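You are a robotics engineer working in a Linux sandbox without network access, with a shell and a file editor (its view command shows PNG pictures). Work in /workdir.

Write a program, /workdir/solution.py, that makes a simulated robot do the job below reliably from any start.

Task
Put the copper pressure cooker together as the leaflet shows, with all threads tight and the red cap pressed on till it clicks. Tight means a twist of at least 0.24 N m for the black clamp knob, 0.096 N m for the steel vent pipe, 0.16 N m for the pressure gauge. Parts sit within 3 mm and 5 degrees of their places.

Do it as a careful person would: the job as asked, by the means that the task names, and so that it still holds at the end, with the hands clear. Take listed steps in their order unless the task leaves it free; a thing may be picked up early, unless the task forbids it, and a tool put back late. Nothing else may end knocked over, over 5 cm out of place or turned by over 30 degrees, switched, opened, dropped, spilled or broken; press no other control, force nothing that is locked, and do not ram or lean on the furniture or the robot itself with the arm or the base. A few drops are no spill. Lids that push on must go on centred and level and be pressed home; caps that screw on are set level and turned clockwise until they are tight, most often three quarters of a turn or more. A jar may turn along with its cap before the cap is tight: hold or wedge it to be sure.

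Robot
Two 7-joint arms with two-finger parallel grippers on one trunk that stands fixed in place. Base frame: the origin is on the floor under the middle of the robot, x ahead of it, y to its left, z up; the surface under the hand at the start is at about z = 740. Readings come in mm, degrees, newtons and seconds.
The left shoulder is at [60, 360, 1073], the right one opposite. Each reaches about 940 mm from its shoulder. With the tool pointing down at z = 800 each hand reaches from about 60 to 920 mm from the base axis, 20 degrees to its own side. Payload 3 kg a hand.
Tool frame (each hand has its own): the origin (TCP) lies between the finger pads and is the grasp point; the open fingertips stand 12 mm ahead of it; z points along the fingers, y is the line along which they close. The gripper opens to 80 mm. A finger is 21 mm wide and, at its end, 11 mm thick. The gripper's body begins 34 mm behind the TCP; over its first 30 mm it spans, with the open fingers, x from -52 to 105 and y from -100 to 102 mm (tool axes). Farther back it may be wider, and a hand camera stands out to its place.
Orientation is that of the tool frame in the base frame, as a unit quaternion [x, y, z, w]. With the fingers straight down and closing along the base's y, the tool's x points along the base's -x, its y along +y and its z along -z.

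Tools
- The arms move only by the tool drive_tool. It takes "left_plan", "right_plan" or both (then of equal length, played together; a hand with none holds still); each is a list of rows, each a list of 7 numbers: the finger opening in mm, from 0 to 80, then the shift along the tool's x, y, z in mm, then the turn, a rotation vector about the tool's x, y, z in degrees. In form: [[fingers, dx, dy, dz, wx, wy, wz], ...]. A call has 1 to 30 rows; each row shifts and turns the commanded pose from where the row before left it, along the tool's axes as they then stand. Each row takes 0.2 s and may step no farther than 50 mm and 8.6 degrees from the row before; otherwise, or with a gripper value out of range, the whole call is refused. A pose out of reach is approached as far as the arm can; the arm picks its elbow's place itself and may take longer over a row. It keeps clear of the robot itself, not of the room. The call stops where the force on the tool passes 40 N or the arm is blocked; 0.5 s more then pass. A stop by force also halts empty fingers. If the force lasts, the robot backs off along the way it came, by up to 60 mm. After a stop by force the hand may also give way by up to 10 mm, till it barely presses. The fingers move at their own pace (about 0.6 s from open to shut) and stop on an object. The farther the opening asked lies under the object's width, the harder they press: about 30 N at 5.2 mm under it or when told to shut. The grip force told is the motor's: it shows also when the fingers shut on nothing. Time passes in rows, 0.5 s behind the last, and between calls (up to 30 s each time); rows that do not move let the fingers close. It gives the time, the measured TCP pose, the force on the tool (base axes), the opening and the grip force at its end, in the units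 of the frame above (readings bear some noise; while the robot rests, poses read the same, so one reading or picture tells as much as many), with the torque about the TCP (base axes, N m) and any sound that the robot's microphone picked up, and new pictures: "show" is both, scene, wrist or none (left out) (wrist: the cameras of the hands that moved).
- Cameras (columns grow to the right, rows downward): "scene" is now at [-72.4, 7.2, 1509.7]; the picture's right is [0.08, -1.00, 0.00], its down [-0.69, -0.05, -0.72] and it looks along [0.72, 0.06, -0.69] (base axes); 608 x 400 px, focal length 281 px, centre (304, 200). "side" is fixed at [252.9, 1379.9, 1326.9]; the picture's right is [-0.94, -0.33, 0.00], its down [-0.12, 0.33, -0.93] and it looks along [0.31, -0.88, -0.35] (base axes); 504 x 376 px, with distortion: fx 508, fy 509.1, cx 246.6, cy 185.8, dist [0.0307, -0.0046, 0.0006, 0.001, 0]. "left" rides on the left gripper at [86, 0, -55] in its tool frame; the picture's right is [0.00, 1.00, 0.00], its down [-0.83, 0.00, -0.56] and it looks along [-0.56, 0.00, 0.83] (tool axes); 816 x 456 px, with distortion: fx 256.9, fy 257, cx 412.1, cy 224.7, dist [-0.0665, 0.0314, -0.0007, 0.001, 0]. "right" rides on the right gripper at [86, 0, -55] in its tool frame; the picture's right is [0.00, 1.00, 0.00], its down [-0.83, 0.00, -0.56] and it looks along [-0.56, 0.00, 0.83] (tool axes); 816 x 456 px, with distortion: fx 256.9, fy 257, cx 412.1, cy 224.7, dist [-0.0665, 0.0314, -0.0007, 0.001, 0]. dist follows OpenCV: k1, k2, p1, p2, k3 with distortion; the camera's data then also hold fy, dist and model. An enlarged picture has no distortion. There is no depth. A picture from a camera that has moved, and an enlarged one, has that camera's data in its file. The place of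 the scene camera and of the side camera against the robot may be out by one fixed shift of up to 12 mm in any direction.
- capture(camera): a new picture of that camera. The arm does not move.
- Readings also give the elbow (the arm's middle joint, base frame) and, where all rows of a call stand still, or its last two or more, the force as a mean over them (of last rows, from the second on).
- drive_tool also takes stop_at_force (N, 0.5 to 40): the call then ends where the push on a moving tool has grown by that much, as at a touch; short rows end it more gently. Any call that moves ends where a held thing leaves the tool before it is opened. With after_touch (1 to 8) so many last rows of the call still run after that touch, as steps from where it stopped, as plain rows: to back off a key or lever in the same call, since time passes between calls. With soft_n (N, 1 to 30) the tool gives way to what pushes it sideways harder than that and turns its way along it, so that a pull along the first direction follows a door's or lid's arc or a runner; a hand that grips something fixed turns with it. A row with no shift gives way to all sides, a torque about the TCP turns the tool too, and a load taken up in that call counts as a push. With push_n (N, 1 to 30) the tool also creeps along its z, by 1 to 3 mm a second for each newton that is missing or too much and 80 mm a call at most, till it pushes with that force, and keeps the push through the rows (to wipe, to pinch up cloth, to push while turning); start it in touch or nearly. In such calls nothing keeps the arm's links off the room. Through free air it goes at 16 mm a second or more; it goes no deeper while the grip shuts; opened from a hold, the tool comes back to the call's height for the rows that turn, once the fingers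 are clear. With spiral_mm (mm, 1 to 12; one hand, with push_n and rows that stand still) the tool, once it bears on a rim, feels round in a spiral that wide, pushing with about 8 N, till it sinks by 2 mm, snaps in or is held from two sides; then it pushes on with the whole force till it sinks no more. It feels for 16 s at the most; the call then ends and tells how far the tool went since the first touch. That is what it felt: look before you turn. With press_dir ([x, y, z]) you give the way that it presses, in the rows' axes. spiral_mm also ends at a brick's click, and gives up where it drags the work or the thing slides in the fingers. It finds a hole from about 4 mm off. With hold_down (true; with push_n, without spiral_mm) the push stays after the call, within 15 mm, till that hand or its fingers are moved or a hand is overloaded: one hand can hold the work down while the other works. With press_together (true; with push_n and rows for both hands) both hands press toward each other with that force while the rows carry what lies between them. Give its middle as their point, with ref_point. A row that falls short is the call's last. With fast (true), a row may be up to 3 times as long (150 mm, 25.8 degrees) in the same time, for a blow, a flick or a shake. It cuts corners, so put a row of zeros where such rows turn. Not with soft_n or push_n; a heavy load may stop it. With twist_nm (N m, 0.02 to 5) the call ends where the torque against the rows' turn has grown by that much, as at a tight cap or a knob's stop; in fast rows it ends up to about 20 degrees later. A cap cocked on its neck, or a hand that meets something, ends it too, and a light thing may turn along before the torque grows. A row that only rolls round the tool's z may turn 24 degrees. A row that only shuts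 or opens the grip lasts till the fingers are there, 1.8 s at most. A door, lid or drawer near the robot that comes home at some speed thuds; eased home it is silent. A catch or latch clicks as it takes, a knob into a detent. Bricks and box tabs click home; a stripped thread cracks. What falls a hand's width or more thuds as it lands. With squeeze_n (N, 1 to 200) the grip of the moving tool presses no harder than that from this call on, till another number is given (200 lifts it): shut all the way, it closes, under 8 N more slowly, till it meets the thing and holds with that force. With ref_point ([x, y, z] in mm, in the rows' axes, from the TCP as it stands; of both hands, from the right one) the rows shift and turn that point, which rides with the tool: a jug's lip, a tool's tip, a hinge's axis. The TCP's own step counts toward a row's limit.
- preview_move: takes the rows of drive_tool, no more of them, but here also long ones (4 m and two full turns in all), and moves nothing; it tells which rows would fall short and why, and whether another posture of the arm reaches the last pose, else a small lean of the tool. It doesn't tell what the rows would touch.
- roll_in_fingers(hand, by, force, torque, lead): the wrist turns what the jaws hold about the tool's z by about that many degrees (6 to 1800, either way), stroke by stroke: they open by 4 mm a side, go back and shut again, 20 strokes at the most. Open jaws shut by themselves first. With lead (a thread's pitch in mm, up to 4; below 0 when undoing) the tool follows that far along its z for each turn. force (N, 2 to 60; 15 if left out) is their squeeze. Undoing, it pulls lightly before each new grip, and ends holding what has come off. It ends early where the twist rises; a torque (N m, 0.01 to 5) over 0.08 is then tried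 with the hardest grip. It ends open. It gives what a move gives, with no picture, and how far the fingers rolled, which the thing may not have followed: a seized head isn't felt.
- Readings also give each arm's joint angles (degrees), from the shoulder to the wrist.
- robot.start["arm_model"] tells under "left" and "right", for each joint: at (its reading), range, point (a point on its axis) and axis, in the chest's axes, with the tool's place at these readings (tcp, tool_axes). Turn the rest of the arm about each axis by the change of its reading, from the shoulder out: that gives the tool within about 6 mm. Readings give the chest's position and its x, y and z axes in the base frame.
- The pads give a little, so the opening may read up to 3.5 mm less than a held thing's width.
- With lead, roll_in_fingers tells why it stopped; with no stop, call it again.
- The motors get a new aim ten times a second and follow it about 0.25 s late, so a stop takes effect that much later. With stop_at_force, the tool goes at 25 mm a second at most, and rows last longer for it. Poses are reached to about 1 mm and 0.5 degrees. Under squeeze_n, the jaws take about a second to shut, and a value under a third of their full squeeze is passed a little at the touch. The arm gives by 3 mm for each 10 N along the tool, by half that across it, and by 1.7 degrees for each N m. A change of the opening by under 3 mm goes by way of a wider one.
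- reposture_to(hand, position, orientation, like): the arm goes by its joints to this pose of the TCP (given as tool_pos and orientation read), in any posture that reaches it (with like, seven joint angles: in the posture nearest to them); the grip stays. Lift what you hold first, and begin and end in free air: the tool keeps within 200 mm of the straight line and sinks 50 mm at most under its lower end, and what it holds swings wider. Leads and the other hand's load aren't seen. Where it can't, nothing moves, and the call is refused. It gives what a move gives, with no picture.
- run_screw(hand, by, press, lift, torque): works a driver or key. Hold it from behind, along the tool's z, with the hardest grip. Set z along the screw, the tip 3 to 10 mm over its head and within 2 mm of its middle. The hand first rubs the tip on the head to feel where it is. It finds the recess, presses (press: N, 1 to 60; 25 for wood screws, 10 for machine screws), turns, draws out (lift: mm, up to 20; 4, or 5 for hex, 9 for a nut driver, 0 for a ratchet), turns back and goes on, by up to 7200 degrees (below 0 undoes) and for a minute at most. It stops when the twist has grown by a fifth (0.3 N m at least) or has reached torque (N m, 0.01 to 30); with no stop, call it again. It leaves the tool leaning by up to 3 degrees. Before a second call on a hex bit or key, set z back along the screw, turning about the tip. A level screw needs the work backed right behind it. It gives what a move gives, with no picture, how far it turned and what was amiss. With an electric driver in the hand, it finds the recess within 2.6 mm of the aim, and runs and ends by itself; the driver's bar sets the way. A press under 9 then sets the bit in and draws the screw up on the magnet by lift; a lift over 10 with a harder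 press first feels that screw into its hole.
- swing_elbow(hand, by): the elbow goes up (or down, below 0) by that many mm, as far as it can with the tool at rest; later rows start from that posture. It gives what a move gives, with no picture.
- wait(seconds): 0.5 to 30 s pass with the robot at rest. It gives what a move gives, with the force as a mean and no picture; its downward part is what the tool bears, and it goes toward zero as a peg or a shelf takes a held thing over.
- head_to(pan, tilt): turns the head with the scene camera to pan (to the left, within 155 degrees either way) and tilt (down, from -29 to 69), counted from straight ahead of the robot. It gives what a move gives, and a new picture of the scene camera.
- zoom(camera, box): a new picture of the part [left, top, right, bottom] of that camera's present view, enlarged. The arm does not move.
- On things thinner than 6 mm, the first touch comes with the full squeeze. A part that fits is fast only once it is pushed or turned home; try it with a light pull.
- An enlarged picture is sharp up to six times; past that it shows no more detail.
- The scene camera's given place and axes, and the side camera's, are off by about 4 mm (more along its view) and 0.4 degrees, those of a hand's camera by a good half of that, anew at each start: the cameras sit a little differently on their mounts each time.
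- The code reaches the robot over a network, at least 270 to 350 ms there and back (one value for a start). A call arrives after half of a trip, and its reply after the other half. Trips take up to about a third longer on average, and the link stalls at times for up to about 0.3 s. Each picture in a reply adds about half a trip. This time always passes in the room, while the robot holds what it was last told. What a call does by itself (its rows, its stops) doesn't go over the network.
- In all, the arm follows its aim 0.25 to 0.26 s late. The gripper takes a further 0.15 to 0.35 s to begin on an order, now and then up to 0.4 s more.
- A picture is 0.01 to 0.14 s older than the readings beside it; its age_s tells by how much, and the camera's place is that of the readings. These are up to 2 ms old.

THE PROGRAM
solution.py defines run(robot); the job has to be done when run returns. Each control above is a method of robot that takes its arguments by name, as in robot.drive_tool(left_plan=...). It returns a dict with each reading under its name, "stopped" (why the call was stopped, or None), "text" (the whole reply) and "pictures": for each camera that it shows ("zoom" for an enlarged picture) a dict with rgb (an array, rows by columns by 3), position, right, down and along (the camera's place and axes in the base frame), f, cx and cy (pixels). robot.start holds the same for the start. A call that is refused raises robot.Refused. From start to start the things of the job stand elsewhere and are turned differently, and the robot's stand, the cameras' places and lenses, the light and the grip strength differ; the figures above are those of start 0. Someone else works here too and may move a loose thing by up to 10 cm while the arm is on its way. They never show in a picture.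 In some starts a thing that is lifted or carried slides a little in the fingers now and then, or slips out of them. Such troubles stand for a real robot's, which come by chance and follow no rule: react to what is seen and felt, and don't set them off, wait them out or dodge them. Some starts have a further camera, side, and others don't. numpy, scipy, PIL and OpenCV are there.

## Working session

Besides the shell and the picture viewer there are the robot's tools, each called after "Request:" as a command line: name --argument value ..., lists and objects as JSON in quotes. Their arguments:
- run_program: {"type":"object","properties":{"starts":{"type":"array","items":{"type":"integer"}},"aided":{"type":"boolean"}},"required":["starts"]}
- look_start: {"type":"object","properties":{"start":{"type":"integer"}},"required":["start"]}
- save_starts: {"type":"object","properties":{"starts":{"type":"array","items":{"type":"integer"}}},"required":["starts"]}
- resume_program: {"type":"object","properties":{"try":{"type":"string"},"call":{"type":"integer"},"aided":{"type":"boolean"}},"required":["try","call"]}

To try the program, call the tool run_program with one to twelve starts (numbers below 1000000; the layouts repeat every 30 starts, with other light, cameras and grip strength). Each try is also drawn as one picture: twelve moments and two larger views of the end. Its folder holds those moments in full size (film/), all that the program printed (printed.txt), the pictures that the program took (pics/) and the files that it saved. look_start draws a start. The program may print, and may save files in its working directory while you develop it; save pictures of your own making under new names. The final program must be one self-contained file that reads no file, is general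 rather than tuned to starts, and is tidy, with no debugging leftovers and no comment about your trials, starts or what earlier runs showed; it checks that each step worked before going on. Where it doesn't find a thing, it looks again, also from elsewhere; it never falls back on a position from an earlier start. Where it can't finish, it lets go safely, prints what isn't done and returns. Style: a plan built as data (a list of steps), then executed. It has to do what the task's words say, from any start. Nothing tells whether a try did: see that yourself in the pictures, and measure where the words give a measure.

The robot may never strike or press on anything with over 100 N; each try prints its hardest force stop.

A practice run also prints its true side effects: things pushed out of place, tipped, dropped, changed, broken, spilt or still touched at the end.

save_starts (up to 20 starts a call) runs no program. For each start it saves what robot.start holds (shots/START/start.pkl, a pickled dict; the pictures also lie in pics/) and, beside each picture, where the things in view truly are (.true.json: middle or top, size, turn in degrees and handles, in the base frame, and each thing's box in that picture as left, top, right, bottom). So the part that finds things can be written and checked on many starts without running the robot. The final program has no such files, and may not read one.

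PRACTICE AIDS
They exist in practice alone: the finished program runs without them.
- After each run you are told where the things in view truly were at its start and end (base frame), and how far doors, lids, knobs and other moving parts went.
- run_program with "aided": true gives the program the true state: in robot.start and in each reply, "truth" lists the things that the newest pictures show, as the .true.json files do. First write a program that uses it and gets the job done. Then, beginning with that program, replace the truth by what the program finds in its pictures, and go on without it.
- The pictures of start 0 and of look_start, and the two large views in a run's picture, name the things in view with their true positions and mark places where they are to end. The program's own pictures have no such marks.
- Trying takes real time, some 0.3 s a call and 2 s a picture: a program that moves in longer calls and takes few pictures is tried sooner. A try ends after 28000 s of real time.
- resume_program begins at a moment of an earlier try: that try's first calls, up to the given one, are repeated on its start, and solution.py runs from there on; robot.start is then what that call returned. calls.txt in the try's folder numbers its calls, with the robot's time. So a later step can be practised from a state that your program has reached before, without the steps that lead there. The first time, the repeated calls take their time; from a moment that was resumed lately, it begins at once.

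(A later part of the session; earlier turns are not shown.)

Request:
run_program --starts '[110,111,112,113,114,115,116,117,118,119]'

```text
start 110: the program ran to its end; ended at 2810 s after 1342 calls; force stops 0; side effects: cooker safety on the floor; picture: runs/047_start110/film.png
truly, at the start (base frame, mm): copper cooker pot middle [740.0, 75.0, 800.0], turned -90.0 degrees; cross trivet middle [864.0, 298.0, 748.0], turned -45.0 degrees; steel steamer insert middle [889.0, -98.0, 771.0], turned -92.0 degrees; blue sealing ring middle [669.0, 362.0, 745.0], turned -73.0 degrees; steel cooker lid middle [690.0, -200.0, 764.0], turned -20.0 degrees; brass valve weight middle [648.0, 353.0, 753.0], turned -138.0 degrees; black clamp knob middle [642.0, 249.0, 749.0], turned 54.0 degrees; black clamp knob middle [781.0, 371.0, 749.0], turned 26.0 degrees; steel vent pipe middle [596.0, 163.0, 764.0], turned -98.0 degrees; red safety cap middle [545.0, -17.0, 748.0], turned 167.0 degrees; pressure gauge middle [593.0, -50.0, 771.0], turned -90.0 degrees
truly, at the end (base frame, mm): copper cooker pot middle [740.0, 74.0, 800.0], turned -92.0 degrees; cross trivet middle [740.0, 74.0, 753.0], turned -93.0 degrees; steel steamer insert middle [741.0, 74.0, 792.0], turned -49.0 degrees; blue sealing ring middle [739.0, 75.0, 835.0], turned -106.0 degrees; steel cooker lid middle [740.0, 75.0, 858.0], turned -92.0 degrees; brass valve weight middle [648.0, 353.0, 753.0], turned -138.0 degrees; black clamp knob middle [744.0, 184.0, 854.0], turned -100.0 degrees; black clamp knob middle [735.0, -36.0, 854.0], turned -15.0 degrees; steel vent pipe middle [711.0, 119.0, 870.0], turned -40.0 degrees; red safety cap middle [470.0, -486.0, 10.0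], turned -42.0 degrees; pressure gauge middle [593.0, -50.0, 771.0], turned -90.0 degrees
mount cap: the left hand was stopped on its way (stopped in row 15 (left hand): the held thing left the tool; the commanded pose is now the measured one).
mount cap: not found: cap.
mount cap: not found: cap.
mount cap: not found: cap.
mount cap: not found: cap.
mount cap: not found: cap.
Not done: mount cap; press cap; mount gauge; screw gauge; mount weight

start 111: the program ran to its end; ended at 1950 s after 922 calls; force stops 0; side effects: none; picture: runs/047_start111/film.png
truly, at the start (base frame, mm): copper cooker pot middle [740.0, -66.0, 800.0], turned -90.0 degrees; cross trivet middle [885.0, 149.0, 748.0], turned -40.0 degrees; steel steamer insert middle [884.0, -237.0, 771.0], turned -80.0 degrees; blue sealing ring middle [710.0, 259.0, 745.0], turned -118.0 degrees; steel cooker lid middle [695.0, -375.0, 764.0], turned -22.0 degrees; brass valve weight middle [592.0, -65.0, 761.0], turned -83.0 degrees; black clamp knob middle [720.0, 271.0, 749.0], turned -80.0 degrees; black clamp knob middle [629.0, 125.0, 749.0], turned 45.0 degrees; steel vent pipe middle [585.0, 158.0, 756.0], turned 51.0 degrees; red safety cap middle [544.0, -130.0, 748.0], turned -30.0 degrees; pressure gauge middle [593.0, -191.0, 771.0], turned -90.0 degrees
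truly, at the end (base frame, mm): copper cooker pot middle [741.0, -67.0, 800.0], turned -91.0 degrees; cross trivet middle [742.0, -67.0, 753.0], turned -91.0 degrees; steel steamer insert middle [741.0, -66.0, 792.0], turned -36.0 degrees; blue sealing ring middle [741.0, -67.0, 835.0], turned -135.0 degrees; steel cooker lid middle [741.0, -68.0, 858.0], turned -91.0 degrees; brass valve weight middle [711.0, -25.0, 884.0], turned -7.0 degrees; black clamp knob middle [740.0, -177.0, 854.0], turned -114.0 degrees; black clamp knob middle [742.0, 43.0, 854.0], turned 18.0 degrees; steel vent pipe middle [711.0, -24.0, 870.0], turned 112.0 degrees; red safety cap middle [710.0, -111.0, 862.0], turned -106.0 degrees; pressure gauge middle [794.0, -69.0, 877.0], turned -43.0 degrees
mount weight: the weight is 1.1 mm and 6.4 degrees off its place.

start 112: the program ran to its end; ended at 1778 s after 859 calls; force stops 0; side effects: none; picture: runs/047_start112/film.png
truly, at the start (base frame, mm): copper cooker pot middle [740.0, 146.0, 800.0], turned -90.0 degrees; cross trivet middle [861.0, 375.0, 748.0], turned -52.0 degrees; steel steamer insert middle [885.0, -49.0, 771.0], turned -105.0 degrees; blue sealing ring middle [697.0, 402.0, 745.0], turned -84.0 degrees; steel cooker lid middle [696.0, -194.0, 764.0], turned -42.0 degrees; brass valve weight middle [600.0, 295.0, 761.0], turned -84.0 degrees; black clamp knob middle [713.0, 413.0, 749.0], turned 23.0 degrees; black clamp knob middle [632.0, 405.0, 751.0], turned -32.0 degrees; steel vent pipe middle [604.0, 362.0, 756.0], turned -13.0 degrees; red safety cap middle [587.0, 56.0, 756.0], turned -92.0 degrees; pressure gauge middle [577.0, -64.0, 763.0], turned 46.0 degrees
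truly, at the end (base frame, mm): copper cooker pot middle [740.0, 147.0, 800.0], turned -93.0 degrees; cross trivet middle [740.0, 145.0, 753.0], turned -93.0 degrees; steel steamer insert middle [739.0, 147.0, 792.0], turned -77.0 degrees; blue sealing ring middle [741.0, 147.0, 835.0], turned -116.0 degrees; steel cooker lid middle [741.0, 147.0, 858.0], turned -92.0 degrees; brass valve weight middle [713.0, 191.0, 884.0], turned -86.0 degrees; black clamp knob middle [746.0, 257.0, 854.0], turned -112.0 degrees; black clamp knob middle [735.0, 37.0, 854.0], turned -108.0 degrees; steel vent pipe middle [712.0, 191.0, 870.0], turned 18.0 degrees; red safety cap middle [709.0, 105.0, 862.0], turned 145.0 degrees; pressure gauge middle [794.0, 145.0, 877.0], turned 104.0 degrees

start 113: the program ran to its end; ended at 1823 s after 896 calls; force stops 0; side effects: none; picture: runs/047_start113/film.png
truly, at the start (base frame, mm): copper cooker pot middle [740.0, 146.0, 800.0], turned -90.0 degrees; cross trivet middle [849.0, 354.0, 748.0], turned -47.0 degrees; steel steamer insert middle [880.0, -62.0, 771.0], turned -103.0 degrees; blue sealing ring middle [685.0, 436.0, 745.0], turned -61.0 degrees; steel cooker lid middle [693.0, -250.0, 764.0], turned -80.0 degrees; brass valve weight middle [593.0, 121.0, 761.0], turned -90.0 degrees; black clamp knob middle [677.0, 419.0, 749.0], turned -143.0 degrees; black clamp knob middle [539.0, 377.0, 749.0], turned -48.0 degrees; steel vent pipe middle [601.0, 181.0, 764.0], turned -95.0 degrees; red safety cap middle [584.0, 343.0, 748.0], turned 168.0 degrees; pressure gauge middle [548.0, 4.0, 763.0], turned 90.0 degrees
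truly, at the end (base frame, mm): copper cooker pot middle [740.0, 144.0, 800.0], turned -92.0 degrees; cross trivet middle [740.0, 144.0, 753.0], turned -91.0 degrees; steel steamer insert middle [739.0, 144.0, 792.0], turned -59.0 degrees; blue sealing ring middle [740.0, 145.0, 835.0], turned -94.0 degrees; steel cooker lid middle [739.0, 145.0, 858.0], turned -91.0 degrees; brass valve weight middle [710.0, 189.0, 884.0], turned -136.0 degrees; black clamp knob middle [743.0, 254.0, 854.0], turned 110.0 degrees; black clamp knob middle [737.0, 34.0, 854.0], turned -147.0 degrees; steel vent pipe middle [710.0, 189.0, 870.0], turned -81.0 degrees; red safety cap middle [708.0, 102.0, 862.0], turned 137.0 degrees; pressure gauge middle [792.0, 144.0, 877.0], turned 122.0 degrees

start 114: the program ran to its end; ended at 1796 s after 865 calls; force stops 0; side effects: none; picture: runs/047_start114/film.png
truly, at the start (base frame, mm): copper cooker pot middle [740.0, 75.0, 800.0], turned -90.0 degrees; cross trivet middle [871.0, 297.0, 748.0], turned -48.0 degrees; steel steamer insert middle [885.0, -95.0, 771.0], turned -90.0 degrees; blue sealing ring middle [659.0, 370.0, 745.0], turned -86.0 degrees; steel cooker lid middle [699.0, -247.0, 764.0], turned -17.0 degrees; brass valve weight middle [657.0, 323.0, 753.0], turned -87.0 degrees; black clamp knob middle [787.0, 402.0, 749.0], turned 109.0 degrees; black clamp knob middle [564.0, 237.0, 753.0], turned -163.0 degrees; steel vent pipe middle [590.0, 172.0, 764.0], turned -70.0 degrees; red safety cap middle [630.0, 252.0, 748.0], turned 119.0 degrees; pressure gauge middle [593.0, -50.0, 771.0], turned -90.0 degrees
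truly, at the end (base frame, mm): copper cooker pot middle [741.0, 76.0, 800.0], turned -91.0 degrees; cross trivet middle [741.0, 76.0, 753.0], turned -91.0 degrees; steel steamer insert middle [742.0, 76.0, 792.0], turned -46.0 degrees; blue sealing ring middle [741.0, 76.0, 835.0], turned -114.0 degrees; steel cooker lid middle [742.0, 77.0, 858.0], turned -91.0 degrees; brass valve weight middle [712.0, 120.0, 884.0], turned -103.0 degrees; black clamp knob middle [739.0, -34.0, 854.0], turned -24.0 degrees; black clamp knob middle [743.0, 186.0, 854.0], turned 102.0 degrees; steel vent pipe middle [712.0, 121.0, 870.0], turned -34.0 degrees; red safety cap middle [711.0, 34.0, 862.0], turned 118.0 degrees; pressure gauge middle [795.0, 76.0, 877.0], turned 19.0 degrees

start 115: the program ran to its end; ended at 1944 s after 893 calls; force stops 0; side effects: none; picture: runs/047_start115/film.png
truly, at the start (base frame, mm): copper cooker pot middle [740.0, 4.0, 800.0], turned -90.0 degrees; cross trivet middle [852.0, 213.0, 748.0], turned -45.0 degrees; steel steamer insert middle [885.0, -166.0, 771.0], turned -90.0 degrees; blue sealing ring middle [695.0, 336.0, 745.0], turned -106.0 degrees; steel cooker lid middle [689.0, -314.0, 764.0], turned -27.0 degrees; brass valve weight middle [592.0, 59.0, 761.0], turned -96.0 degrees; black clamp knob middle [548.0, 229.0, 749.0], turned -157.0 degrees; black clamp knob middle [611.0, 289.0, 751.0], turned -94.0 degrees; steel vent pipe middle [645.0, 209.0, 756.0], turned 127.0 degrees; red safety cap middle [593.0, -71.0, 756.0], turned -90.0 degrees; pressure gauge middle [593.0, -121.0, 771.0], turned -90.0 degrees
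truly, at the end (base frame, mm): copper cooker pot middle [740.0, 3.0, 800.0], turned -92.0 degrees; cross trivet middle [741.0, 3.0, 753.0], turned -92.0 degrees; steel steamer insert middle [740.0, 3.0, 792.0], turned -77.0 degrees; blue sealing ring middle [740.0, 3.0, 835.0], turned -138.0 degrees; steel cooker lid middle [739.0, 4.0, 858.0], turned -92.0 degrees; brass valve weight middle [710.0, 48.0, 884.0], turned -143.0 degrees; black clamp knob middle [736.0, -107.0, 854.0], turned -172.0 degrees; black clamp knob middle [744.0, 113.0, 854.0], turned 43.0 degrees; steel vent pipe middle [710.0, 48.0, 870.0], turned -173.0 degrees; red safety cap middle [707.0, -39.0, 862.0], turned -62.0 degrees; pressure gauge middle [792.0, 2.0, 877.0], turned -58.0 degrees

start 116: the program ran to its end; ended at 1825 s after 864 calls; force stops 0; side effects: none; picture: runs/047_start116/film.png
truly, at the start (base frame, mm): copper cooker pot middle [740.0, 4.0, 800.0], turned -90.0 degrees; cross trivet middle [835.0, 209.0, 748.0], turned -45.0 degrees; steel steamer insert middle [889.0, -184.0, 771.0], turned -87.0 degrees; blue sealing ring middle [673.0, 303.0, 745.0], turned -98.0 degrees; steel cooker lid middle [667.0, -395.0, 764.0], turned 123.0 degrees; brass valve weight middle [654.0, 269.0, 753.0], turned -165.0 degrees; black clamp knob middle [714.0, 301.0, 749.0], turned -97.0 degrees; black clamp knob middle [575.0, 146.0, 757.0], turned 153.0 degrees; steel vent pipe middle [542.0, 230.0, 756.0], turned 41.0 degrees; red safety cap middle [598.0, -135.0, 756.0], turned 126.0 degrees; pressure gauge middle [545.0, -89.0, 763.0], turned -73.0 degrees
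truly, at the end (base frame, mm): copper cooker pot middle [741.0, 6.0, 800.0], turned -94.0 degrees; cross trivet middle [740.0, 7.0, 753.0], turned -5.0 degrees; steel steamer insert middle [741.0, 7.0, 792.0], turned -61.0 degrees; blue sealing ring middle [741.0, 6.0, 835.0], turned -117.0 degrees; steel cooker lid middle [742.0, 5.0, 858.0], turned -94.0 degrees; brass valve weight middle [715.0, 50.0, 884.0], turned -169.0 degrees; black clamp knob middle [732.0, -104.0, 854.0], turned -82.0 degrees; black clamp knob middle [749.0, 115.0, 854.0], turned 115.0 degrees; steel vent pipe middle [715.0, 51.0, 870.0], turned 99.0 degrees; red safety cap middle [708.0, -36.0, 862.0], turned 137.0 degrees; pressure gauge middle [795.0, 1.0, 877.0], turned -59.0 degrees

start 117: the program ran to its end; ended at 2021 s after 993 calls; force stops 0; side effects: none; picture: runs/047_start117/film.png
truly, at the start (base frame, mm): copper cooker pot middle [740.0, 4.0, 800.0], turned -90.0 degrees; cross trivet middle [856.0, 197.0, 748.0], turned -48.0 degrees; steel steamer insert middle [870.0, -189.0, 771.0], turned -103.0 degrees; blue sealing ring middle [687.0, 313.0, 745.0], turned -58.0 degrees; steel cooker lid middle [686.0, -368.0, 764.0], turned 126.0 degrees; brass valve weight middle [554.0, -194.0, 753.0], turned 125.0 degrees; black clamp knob middle [593.0, 129.0, 757.0], turned -90.0 degrees; black clamp knob middle [632.0, 181.0, 749.0], turned 91.0 degrees; steel vent pipe middle [662.0, 326.0, 756.0], turned -37.0 degrees; red safety cap middle [602.0, 255.0, 748.0], turned -167.0 degrees; pressure gauge middle [630.0, -174.0, 763.0], turned 124.0 degrees
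truly, at the end (base frame, mm): copper cooker pot middle [741.0, 2.0, 800.0], turned -93.0 degrees; cross trivet middle [741.0, 2.0, 753.0], turned -93.0 degrees; steel steamer insert middle [741.0, 2.0, 792.0], turned -91.0 degrees; blue sealing ring middle [741.0, 2.0, 835.0], turned -61.0 degrees; steel cooker lid middle [742.0, 1.0, 858.0], turned -94.0 degrees; brass valve weight middle [714.0, 47.0, 884.0], turned 137.0 degrees; black clamp knob middle [735.0, -108.0, 854.0], turned 168.0 degrees; black clamp knob middle [748.0, 112.0, 854.0], turned 57.0 degrees; steel vent pipe middle [714.0, 47.0, 870.0], turned 5.0 degrees; red safety cap middle [709.0, -40.0, 862.0], turned 174.0 degrees; pressure gauge middle [794.0, -2.0, 877.0], turned 120.0 degrees
mount weight: the weight is not where it was.

start 118: the program ran to its end; ended at 2000 s after 979 calls; force stops 0; side effects: none; picture: runs/047_start118/film.png
truly, at the start (base frame, mm): copper cooker pot middle [740.0, 4.0, 800.0], turned -90.0 degrees; cross trivet middle [855.0, 208.0, 748.0], turned -35.0 degrees; steel steamer insert middle [885.0, -166.0, 771.0], turned -90.0 degrees; blue sealing ring middle [664.0, 324.0, 745.0], turned -92.0 degrees; steel cooker lid middle [695.0, -319.0, 764.0], turned -23.0 degrees; brass valve weight middle [643.0, 173.0, 753.0], turned -119.0 degrees; black clamp knob middle [652.0, 311.0, 749.0], turned 132.0 degrees; black clamp knob middle [693.0, 233.0, 751.0], turned 70.0 degrees; steel vent pipe middle [559.0, 182.0, 756.0], turned 74.0 degrees; red safety cap middle [593.0, -71.0, 756.0], turned -90.0 degrees; pressure gauge middle [593.0, -121.0, 771.0], turned -90.0 degrees
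truly, at the end (base frame, mm): copper cooker pot middle [740.0, 2.0, 800.0], turned -94.0 degrees; cross trivet middle [739.0, 2.0, 753.0], turned -94.0 degrees; steel steamer insert middle [740.0, 2.0, 792.0], turned -64.0 degrees; blue sealing ring middle [739.0, 2.0, 835.0], turned -110.0 degrees; steel cooker lid middle [739.0, 3.0, 858.0], turned -93.0 degrees; brass valve weight middle [711.0, 48.0, 884.0], turned 178.0 degrees; black clamp knob middle [733.0, -108.0, 854.0], turned 142.0 degrees; black clamp knob middle [747.0, 112.0, 854.0], turned -134.0 degrees; steel vent pipe middle [711.0, 48.0, 870.0], turned 131.0 degrees; red safety cap middle [706.0, -39.0, 862.0], turned -63.0 degrees; pressure gauge middle [792.0, 0.0, 877.0], turned -63.0 degrees
mount cap: no hand can move the cap from where it is.

start 119: the program ran to its end; ended at 2035 s after 928 calls; force stops 0; side effects: none; picture: runs/047_start119/film.png
truly, at the start (base frame, mm): copper cooker pot middle [740.0, 146.0, 800.0], turned -90.0 degrees; cross trivet middle [887.0, 378.0, 748.0], turned -52.0 degrees; steel steamer insert middle [885.0, -24.0, 771.0], turned -90.0 degrees; blue sealing ring middle [690.0, 422.0, 745.0], turned -78.0 degrees; steel cooker lid middle [700.0, -149.0, 764.0], turned -25.0 degrees; brass valve weight middle [562.0, 382.0, 753.0], turned 118.0 degrees; black clamp knob middle [546.0, 282.0, 749.0], turned -168.0 degrees; black clamp knob middle [681.0, 326.0, 751.0], turned -62.0 degrees; steel vent pipe middle [716.0, 435.0, 756.0], turned -82.0 degrees; red safety cap middle [541.0, -11.0, 748.0], turned -151.0 degrees; pressure gauge middle [593.0, 21.0, 771.0], turned -90.0 degrees
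truly, at the end (base frame, mm): copper cooker pot middle [742.0, 139.0, 800.0], turned -92.0 degrees; cross trivet middle [742.0, 140.0, 753.0], turned -92.0 degrees; steel steamer insert middle [742.0, 140.0, 792.0], turned -62.0 degrees; blue sealing ring middle [742.0, 140.0, 835.0], turned -95.0 degrees; steel cooker lid middle [742.0, 140.0, 858.0], turned -92.0 degrees; brass valve weight middle [714.0, 185.0, 884.0], turned 102.0 degrees; black clamp knob middle [746.0, 249.0, 854.0], turned 7.0 degrees; black clamp knob middle [738.0, 29.0, 854.0], turned -71.0 degrees; steel vent pipe middle [713.0, 185.0, 870.0], turned -37.0 degrees; red safety cap middle [710.0, 98.0, 862.0], turned -69.0 degrees; pressure gauge middle [795.0, 139.0, 877.0], turned -32.0 degrees
mount second knob: the second knob is not where it was.
press cap: the cap is 0.7 mm and 4.6 degrees off its place.
```

```bash
cd /workdir; cmp solution.py dev/final_v2.py && echo same; wc -l solution.py src/*.py; ls runs | tail -25; cat runs/047_start110/printed.txt | head -60
```

```text
same
  2204 solution.py
   138 src/a_geometry.py
   203 src/b_solids.py
   188 src/c_vision.py
   239 src/d_arm.py
    95 src/e_camera.py
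   221 src/f_parts.py
   177 src/g_cell.py
    94 src/h_plan_view.py
   234 src/i_scout.py
   171 src/j_planner.py
   381 src/k_fitter.py
    63 src/l_plan.py
  4408 total
044_start2
045_start0
045_start12
045_start2
045_start6
046_start100
046_start101
046_start102
046_start103
046_start104
046_start105
046_start106
046_start107
046_start108
046_start109
047_start110
047_start111
047_start112
047_start113
047_start114
047_start115
047_start116
047_start117
047_start118
047_start119
mount cap: the left hand was stopped on its way (stopped in row 15 (left hand): the held thing left the tool; the commanded pose is now the measured one).
mount cap: not found: cap.
mount cap: not found: cap.
mount cap: not found: cap.
mount cap: not found: cap.
mount cap: not found: cap.
Not done: mount cap; press cap; mount gauge; screw gauge; mount weight
```

```bash
cd /workdir; ls runs/047_start110 runs/047_start110/film; ls runs/047_start110/pics | wc -l; grep -n "" runs/047_start110/calls.txt | tail -150 | cut -c1-170 | head -90
```

```text
runs/047_start110:
calls.txt
film
film.png
pics
printed.txt
solution.py

runs/047_start110/film:
00_0s.png
01_70s.png
02_146s.png
03_278s.png
04_444s.png
05_693s.png
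06_955s.png
07_1256s.png
08_1548s.png
09_1904s.png
10_2350s.png
11_2810s.png
904
1193:1193 2494.5 s drive_tool
1194:1194 2494.9 s zoom
1195:1195 2498.1 s drive_tool
1196:1196 2498.5 s zoom
1197:1197 2502.8 s drive_tool
1198:1198 2503.1 s zoom
1199:1199 2505.2 s drive_tool
1200:1200 2507.2 s drive_tool
1201:1201 2508.5 s swing_elbow
1202:1202 2510.1 s drive_tool
1203:1203 2513.3 s drive_tool
1204:1204 2513.6 s capture
1205:1205 2516.2 s drive_tool
1206:1206 2516.5 s capture
1207:1207 2519.8 s drive_tool
1208:1208 2520.1 s capture
1209:1209 2521.8 s drive_tool
1210:1210 2523.8 s drive_tool
1211:1211 2524.1 s capture
1212:1212 2527.3 s drive_tool
1213:1213 2530.5 s drive_tool
1214:1214 2530.9 s capture
1215:1215 2534.2 s drive_tool
1216:1216 2534.5 s capture
1217:1217 2537.8 s drive_tool
1218:1218 2538.2 s capture
1219:1219 2540.0 s drive_tool
1220:1220 2541.8 s drive_tool
1221:1221 2542.2 s capture
1222:1222 2551.5 s drive_tool
1223:1223 2551.8 s zoom
1224:1224 2556.0 s drive_tool
1225:1225 2556.3 s zoom
1226:1226 2558.9 s swing_elbow
1227:1227 2562.1 s drive_tool
1228:1228 2562.4 s zoom
1229:1229 2563.8 s swing_elbow
1230:1230 2570.0 s drive_tool
1231:1231 2570.3 s zoom
1232:1232 2573.0 s drive_tool
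1233:1233 2576.8 s drive_tool
1234:1234 2580.0 s drive_tool
1235:1235 2580.4 s zoom
1236:1236 2584.4 s drive_tool
1237:1237 2584.8 s zoom
1238:1238 2587.3 s swing_elbow
1239:1239 2589.3 s drive_tool
1240:1240 2589.6 s zoom
1241:1241 2590.9 s swing_elbow
1242:1242 2594.9 s drive_tool
1243:1243 2595.2 s zoom
1244:1244 2598.2 s swing_elbow
1245:1245 2600.4 s drive_tool
1246:1246 2600.8 s zoom
1247:1247 2603.8 s drive_tool
1248:1248 2609.2 s drive_tool
1249:1249 2609.5 s zoom
1250:1250 2612.3 s swing_elbow
1251:1251 2614.9 s drive_tool
1252:1252 2615.3 s zoom
1253:1253 2620.3 s drive_tool
1254:1254 2620.6 s zoom
1255:1255 2623.3 s drive_tool
1256:1256 2623.7 s zoom
1257:1257 2627.8 s drive_tool
1258:1258 2628.1 s zoom
1259:1259 2630.8 s drive_tool
1260:1260 2631.2 s zoom
1261:1261 2635.3 s drive_tool
1262:1262 2635.7 s zoom
1263:1263 2638.4 s drive_tool
1264:1264 2639.9 s drive_tool
1265:1265 2640.2 s zoom
1266:1266 2644.4 s drive_tool
1267:1267 2644.8 s zoom
1268:1268 2647.6 s drive_tool
1269:1269 2648.0 s zoom
1270:1270 2655.0 s drive_tool
1271:1271 2656.2 s drive_tool
1272:1272 2656.6 s zoom
1273:1273 2659.1 s swing_elbow
1274:1274 2661.2 s drive_tool
1275:1275 2661.6 s zoom
1276:1276 2665.8 s drive_tool
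1277:1277 2666.2 s zoom
1278:1278 2668.9 s drive_tool
1279:1279 2669.2 s zoom
1280:1280 2673.4 s drive_tool
1281:1281 2673.7 s zoom
1282:1282 2679.6 s drive_tool
```

```bash
cd /workdir; cat src/g_cell.py; cat src/l_plan.py
```

```text
# ---------------------------------------------------------------------------------------------
# The work place: what stands where, and ways for the hands that keep clear of it
# ---------------------------------------------------------------------------------------------

TABLE = 740.0
LEAST_ROOM, TRAVEL_ROOM = 1.2, 20.0
FOLDED = 25.0


def strain(slack):
    """The cost of working so near the arm's limits."""
    return np.where(slack >= LEAST_SLACK, (18 - slack).clip(0) / 2.5, np.inf)


class Cell:
    """The two hands and the things on the table.

    One hand works at a time, and may hold a part. While the cooker is slid aside, the pose of its lid is kept as vacated.
    """

    def __init__(self, robot):
        self.link = Link(robot)
        self.arms = [Arm(self.link, name) for name in ("left", "right")]
        self.cameras = {arm: Camera(arm) for arm in self.arms}
        self.parts = kit()
        self.table_top = self.arm = self.load = self.hold = self.vacated = None

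    def standing_parts(self, but=()):
        return [part for part in self.parts.values() if part.pose is not None and part not in (*but, self.load)]

    def scenery(self, but=()):
        """Shapes and poses of all that may hide something."""
        return [(part.shape, part.pose) for part in self.standing_parts(but)]

    def landmark(self, part):
        """What shows best where a part is: the lid, for the pot that it covers."""
        lid = self.parts["lid"]
        return lid if lid.base is part else part

    def relocate(self, part, pose):
        """Notes a part's new pose. All that is assembled with it has slid along."""
        slide = standing(place_of(pose) * [1, 1, 0]) @ standing(-place_of(part.pose) * [1, 1, 0])
        if part.period > 90:
            slide = turn(Z * turn_of(pose @ inverse(part.pose))[2], place_of(pose)) @ slide
        for other in self.standing_parts([part]):
            if other.root is part.root:
                other.pose = slide @ other.pose
        part.pose = pose

    @contextlib.contextmanager
    def supposing(self, part, pose):
        """Lets a part count as being at another pose for a while, a large one with all that is assembled with it."""
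        actual = {other: other.pose for other in self.parts.values()}
        if not part.small:
            self.relocate(part, pose)
        part.pose = pose
        yield
        for other in actual:
            other.pose = actual[other]

    def clearance(self, clouds, but, within):
        """For each cloud of points, how near it comes to the table or to a part."""
        least = np.minimum(clouds[..., 2].min(axis=1) - TABLE, within)
        lows, highs = (np.array([end(clouds[..., i]) for i in range(3)]) for end in (np.min, np.max))
        for part in self.standing_parts(but):
            corners = carry(part.pose, lattice(*part.shape.box.T))
            low, high = corners.min(axis=0) - within, corners.max(axis=0) + within
            if (lows < high).all() and (highs > low).all():
                near = clouds[..., 2] < high[2]
                near[near] = ((clouds[near] > low) & (clouds[near] < high)).all(axis=-1)
                np.minimum.at(least, np.nonzero(near)[0], part.shape.distance(carry(inverse(part.pose), clouds[near]), within))
        return least

    def room(self, poses, points, but=(), within=8.0):
        """For each pose, the clearance of the points that it carries."""
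        poses = np.reshape(poses, (-1, 4, 4))
        return np.concatenate([self.clearance(carry(poses[i:i + 60], points), but, within) for i in range(0, len(poses), 60)])

    def forearm_room(self, arm, joints):
        return self.clearance(arm.kinematics.forearm(joints), (), FOREARM_RADIUS + 2 * TRAVEL_ROOM) - FOREARM_RADIUS

    def bulk(self, arm):
        """Points of a hand and of what it holds, in the tool's frame."""
        points = [HAND_POINTS, finger_points(max(arm.width, arm.opening))]
        if self.load and arm is self.arm:
            points.append(carry(self.hold, self.load.points))
        return np.concatenate(points)

    def way_up(self, arm):
        """The nearest pose, level with the hand, from which it can go straight up with its load."""
        bulk = self.bulk(arm)
        for offset in sorted(lattice(spread(60, 15), spread(60, 15), [0]), key=np.linalg.norm):
            way = [offset / 2, *(offset + Z * height for height in range(0, 120, 8))]
            if self.room([shift(step) @ arm.aim for step in way], bulk).min() > LEAST_ROOM:
                return shift(offset) @ arm.aim
        return arm.aim

    def travel(self, arm, target):
        """Goes to the target, high enough on the way to clear all things.

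        The elbow is raised before the arm folds up, where it would else swing out into the room.
        """
        target = arm.within_reach([target])[0]
        straight, bulk = np.array([arm.aim, *arm.arc(arm.aim, target)]), self.bulk(arm)
        for level in straight[:, 2, 3].min() + np.arange(0, 300, 12):
            way = straight.copy()
            way[:, 2, 3] = np.maximum(way[:, 2, 3], level)
            if (self.room(way, bulk, within=TRAVEL_ROOM).min() >= TRAVEL_ROOM
                    and self.forearm_room(arm, arm.kinematics.solve(way)[0]).min() >= TRAVEL_ROOM):
                break
        rows = []
        for pose in [*arm.within_reach(way), target]:
            rows += arm.line(pose, 45 if rows and pose is not target else 25, rows[-1] if rows else None)
        folding = np.argmax(np.r_[arm.kinematics.solve(rows)[0][:, 1] < FOLDED, True])
        for stretch in (rows[:folding], rows[folding:]):
            if stretch:
                arm.raise_elbow()
                if why := arm.follow(stretch + stretch[-1:])["stopped"]:
                    raise Trouble(f"the {arm.name} hand was stopped on its way ({why})")

    def park(self, arm):
        home = hand_pose((430, arm.side * 450, TABLE + 280))
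        if np.linalg.norm(place_of(inverse(home) @ arm.aim)) > 10:
            self.travel(arm, home)

    def use(self, arm):
        """Parks the other hand and opens this one."""
        for other in self.arms:
            if other is not arm:
                self.park(other)
        self.arm, arm.opening = arm, OPEN

    def pose_costs(self, arm, poses, part, grip):
        """How awkward it is to come down to each of these hand poses and shut on a part; infinite where it can't be done."""
        costs = np.where((tilt_of(poses) > 100) & (np.abs(poses[:, 2, 1]) < 0.4), 0.0, np.inf)
        points = np.concatenate([HAND_POINTS, finger_points(grip.opening)])
        costs[(poses[:, 2] @ np.c_[points, np.ones(len(points))].T).min(axis=1) < TABLE + LEAST_ROOM] = np.inf
        fine = np.isfinite(costs)
        if fine.any():
            joints, slack = arm.kinematics.solve(np.concatenate([poses[fine], raised(poses[fine], 70)]))
            joints = joints[:fine.sum()]
            slack = np.minimum(slack.reshape(2, -1).min(axis=0), self.forearm_room(arm, joints) / 2)
            costs[fine] = strain(slack) + np.abs(joints[:, 6] - arm.kinematics.limits[6].mean()) / 200
        coming_down = [(height, points, []) for height in (0, 15, 35, 60)]
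        for height, bulk, but in [(0, finger_points(grip.width), [part]), *coming_down]:
            fine = np.isfinite(costs)
            if fine.any():
                room = self.room(raised(poses[fine], height), bulk, but)
                costs[fine] += np.where(room >= LEAST_ROOM, (4 - room).clip(0) / 3, np.inf)
        return costs

    def viewpoints(self, part, count=2):
        """An arm, and poses of its hand from which the camera sees a part from different sides."""
        yaws, leans, heights = lattice(np.arange(-180, 180, 30), (0, 15, 35), (95, 150)).T
        points = carry(part.pose, part.points[::max(len(part.points) // 40, 1)])
        top = part.middle + Z * part.shape.size / 10
        poses = np.array([hand_pose(top + Z * height - toward(yaw) * (20 + 1.5 * lean), yaw, lean)
                          for yaw, lean, height in zip(yaws, leans, heights)])
        awkwardness = leans / 15 + heights / 50
        awkwardness[self.room(poses, np.r_[HAND_POINTS, finger_points(OPEN)], within=TRAVEL_ROOM) < TRAVEL_ROOM] = np.inf
        for i in np.flatnonzero(np.isfinite(awkwardness)):
            awkwardness[i] += 10 * np.mean(~self.cameras[self.arms[0]].view_from(poses[i]).sees(points, self.scenery([part])))
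        best = (np.inf, None, [])
        for arm in self.arms:
            slack = arm.slack(np.concatenate([poses, raised(poses, 50)])).reshape(2, -1).min(axis=0)
            costs = awkwardness + strain(slack) + np.abs(wrap(yaws - arm.kinematics.twist(arm.aim))) / 300
            total, chosen = 3.0 * (arm is not self.arm), []
            for _ in range(count):
                i = costs.argmin()
                total, chosen = total + costs[i], chosen + [poses[i]]
                costs = costs + (75 - np.abs(wrap(yaws - yaws[i]))).clip(0) / 10
            best = min(best, (total, arm, chosen), key=lambda option: option[0])
        if best[1] is None:
            raise Trouble(f"no hand can get a look at the {part.name}")
        return best[1:]


# ---------------------------------------------------------------------------------------------
# The job
# ---------------------------------------------------------------------------------------------

ATTEMPTS = 6
KNOB_THREAD = Thread(pitch=1.25, turn=2200, torque=0.24, friction=0.016)
PIPE_THREAD = Thread(pitch=1.0, turn=1080, torque=0.096, friction=0.008)
GAUGE_THREAD = Thread(pitch=1.5, turn=1080, torque=0.16, friction=0.0175)

PLAN = [
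    ("mount", "trivet", Seat("pot", (0, 0, 4.7), entry=93.75, drop=64, roomy=True)),
    ("centre", "trivet", (2.2, 2.2, 2.5), "gauge"),
    ("mount", "insert", Seat("pot", (0, 0, 21.3), entry=93.75, drop=8, roomy=True)),
    ("centre", "insert", (1.5, 1.8, 2.1, 2.4)),
    ("mount", "ring", Seat("pot", (0, 0, 89.8), entry=93.75, drop=4)),
    ("mount", "lid", Seat("pot", (0, 0, 94), entry=113, blind=True)),
    ("mount", "first knob", Seat("pot", (*STUDS[0], 104.7), entry=120, rest=113.4, thread=KNOB_THREAD)),
    ("screw", "first knob", 350),
    ("mount", "second knob", Seat("pot", (*STUDS[1], 104.7), entry=120, rest=113.4, thread=KNOB_THREAD)),
    ("screw", "second knob", 200),
    ("screw", "first knob"),
    ("screw", "second knob"),
    ("screw", "first knob"),
    ("mount", "vent pipe", Seat("lid", (*PIPE_POST, 19.9), entry=27.9, rest=23, thread=PIPE_THREAD)),
    ("screw", "vent pipe"),
    ("mount", "cap", Seat("lid", (*CAP_POST, 20.4), entry=27.3, rest=22)),
    ("press", "cap", (17, 21, 25)),
    ("mount", "gauge", Seat("lid", (*GAUGE_POST, 19.9), entry=28.7, rest=24.6, thread=GAUGE_THREAD)),
    ("screw", "gauge"),
    ("mount", "weight", Seat("lid", (*PIPE_POST, 37.4), entry=51.3)),
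]


def run(robot):
    cell = Cell(robot)
    fitter, steps = Fitter(cell), list(PLAN)
    failures = 0
    while steps and failures < ATTEMPTS:
        action, name, *settings = steps[0]
        try:
            if failures:
                fitter.recover()
            if failures or not fitter.scout.surveys:
                fitter.scout.survey()
            part = cell.parts[name]
            if action != "mount" and not part.base:
                fitter.mount(part, part.seat)
            getattr(fitter, action)(part, *settings)
            steps, failures = steps[1:], 0
        except Exception as trouble:
            failures += 1
            print(f"{action} {name}: {trouble}.")
    undone = [part.flaw for part in cell.parts.values() if part.flaw] + [f"{action} {name}" for action, name, *_ in steps]
    if undone:
        print("Not done:", "; ".join(undone))
    if steps:
        with contextlib.suppress(Trouble):
            fitter.recover()
    for arm in sorted(cell.arms, key=lambda arm: arm is not cell.arm):
        with contextlib.suppress(Trouble):
            cell.park(arm)
```

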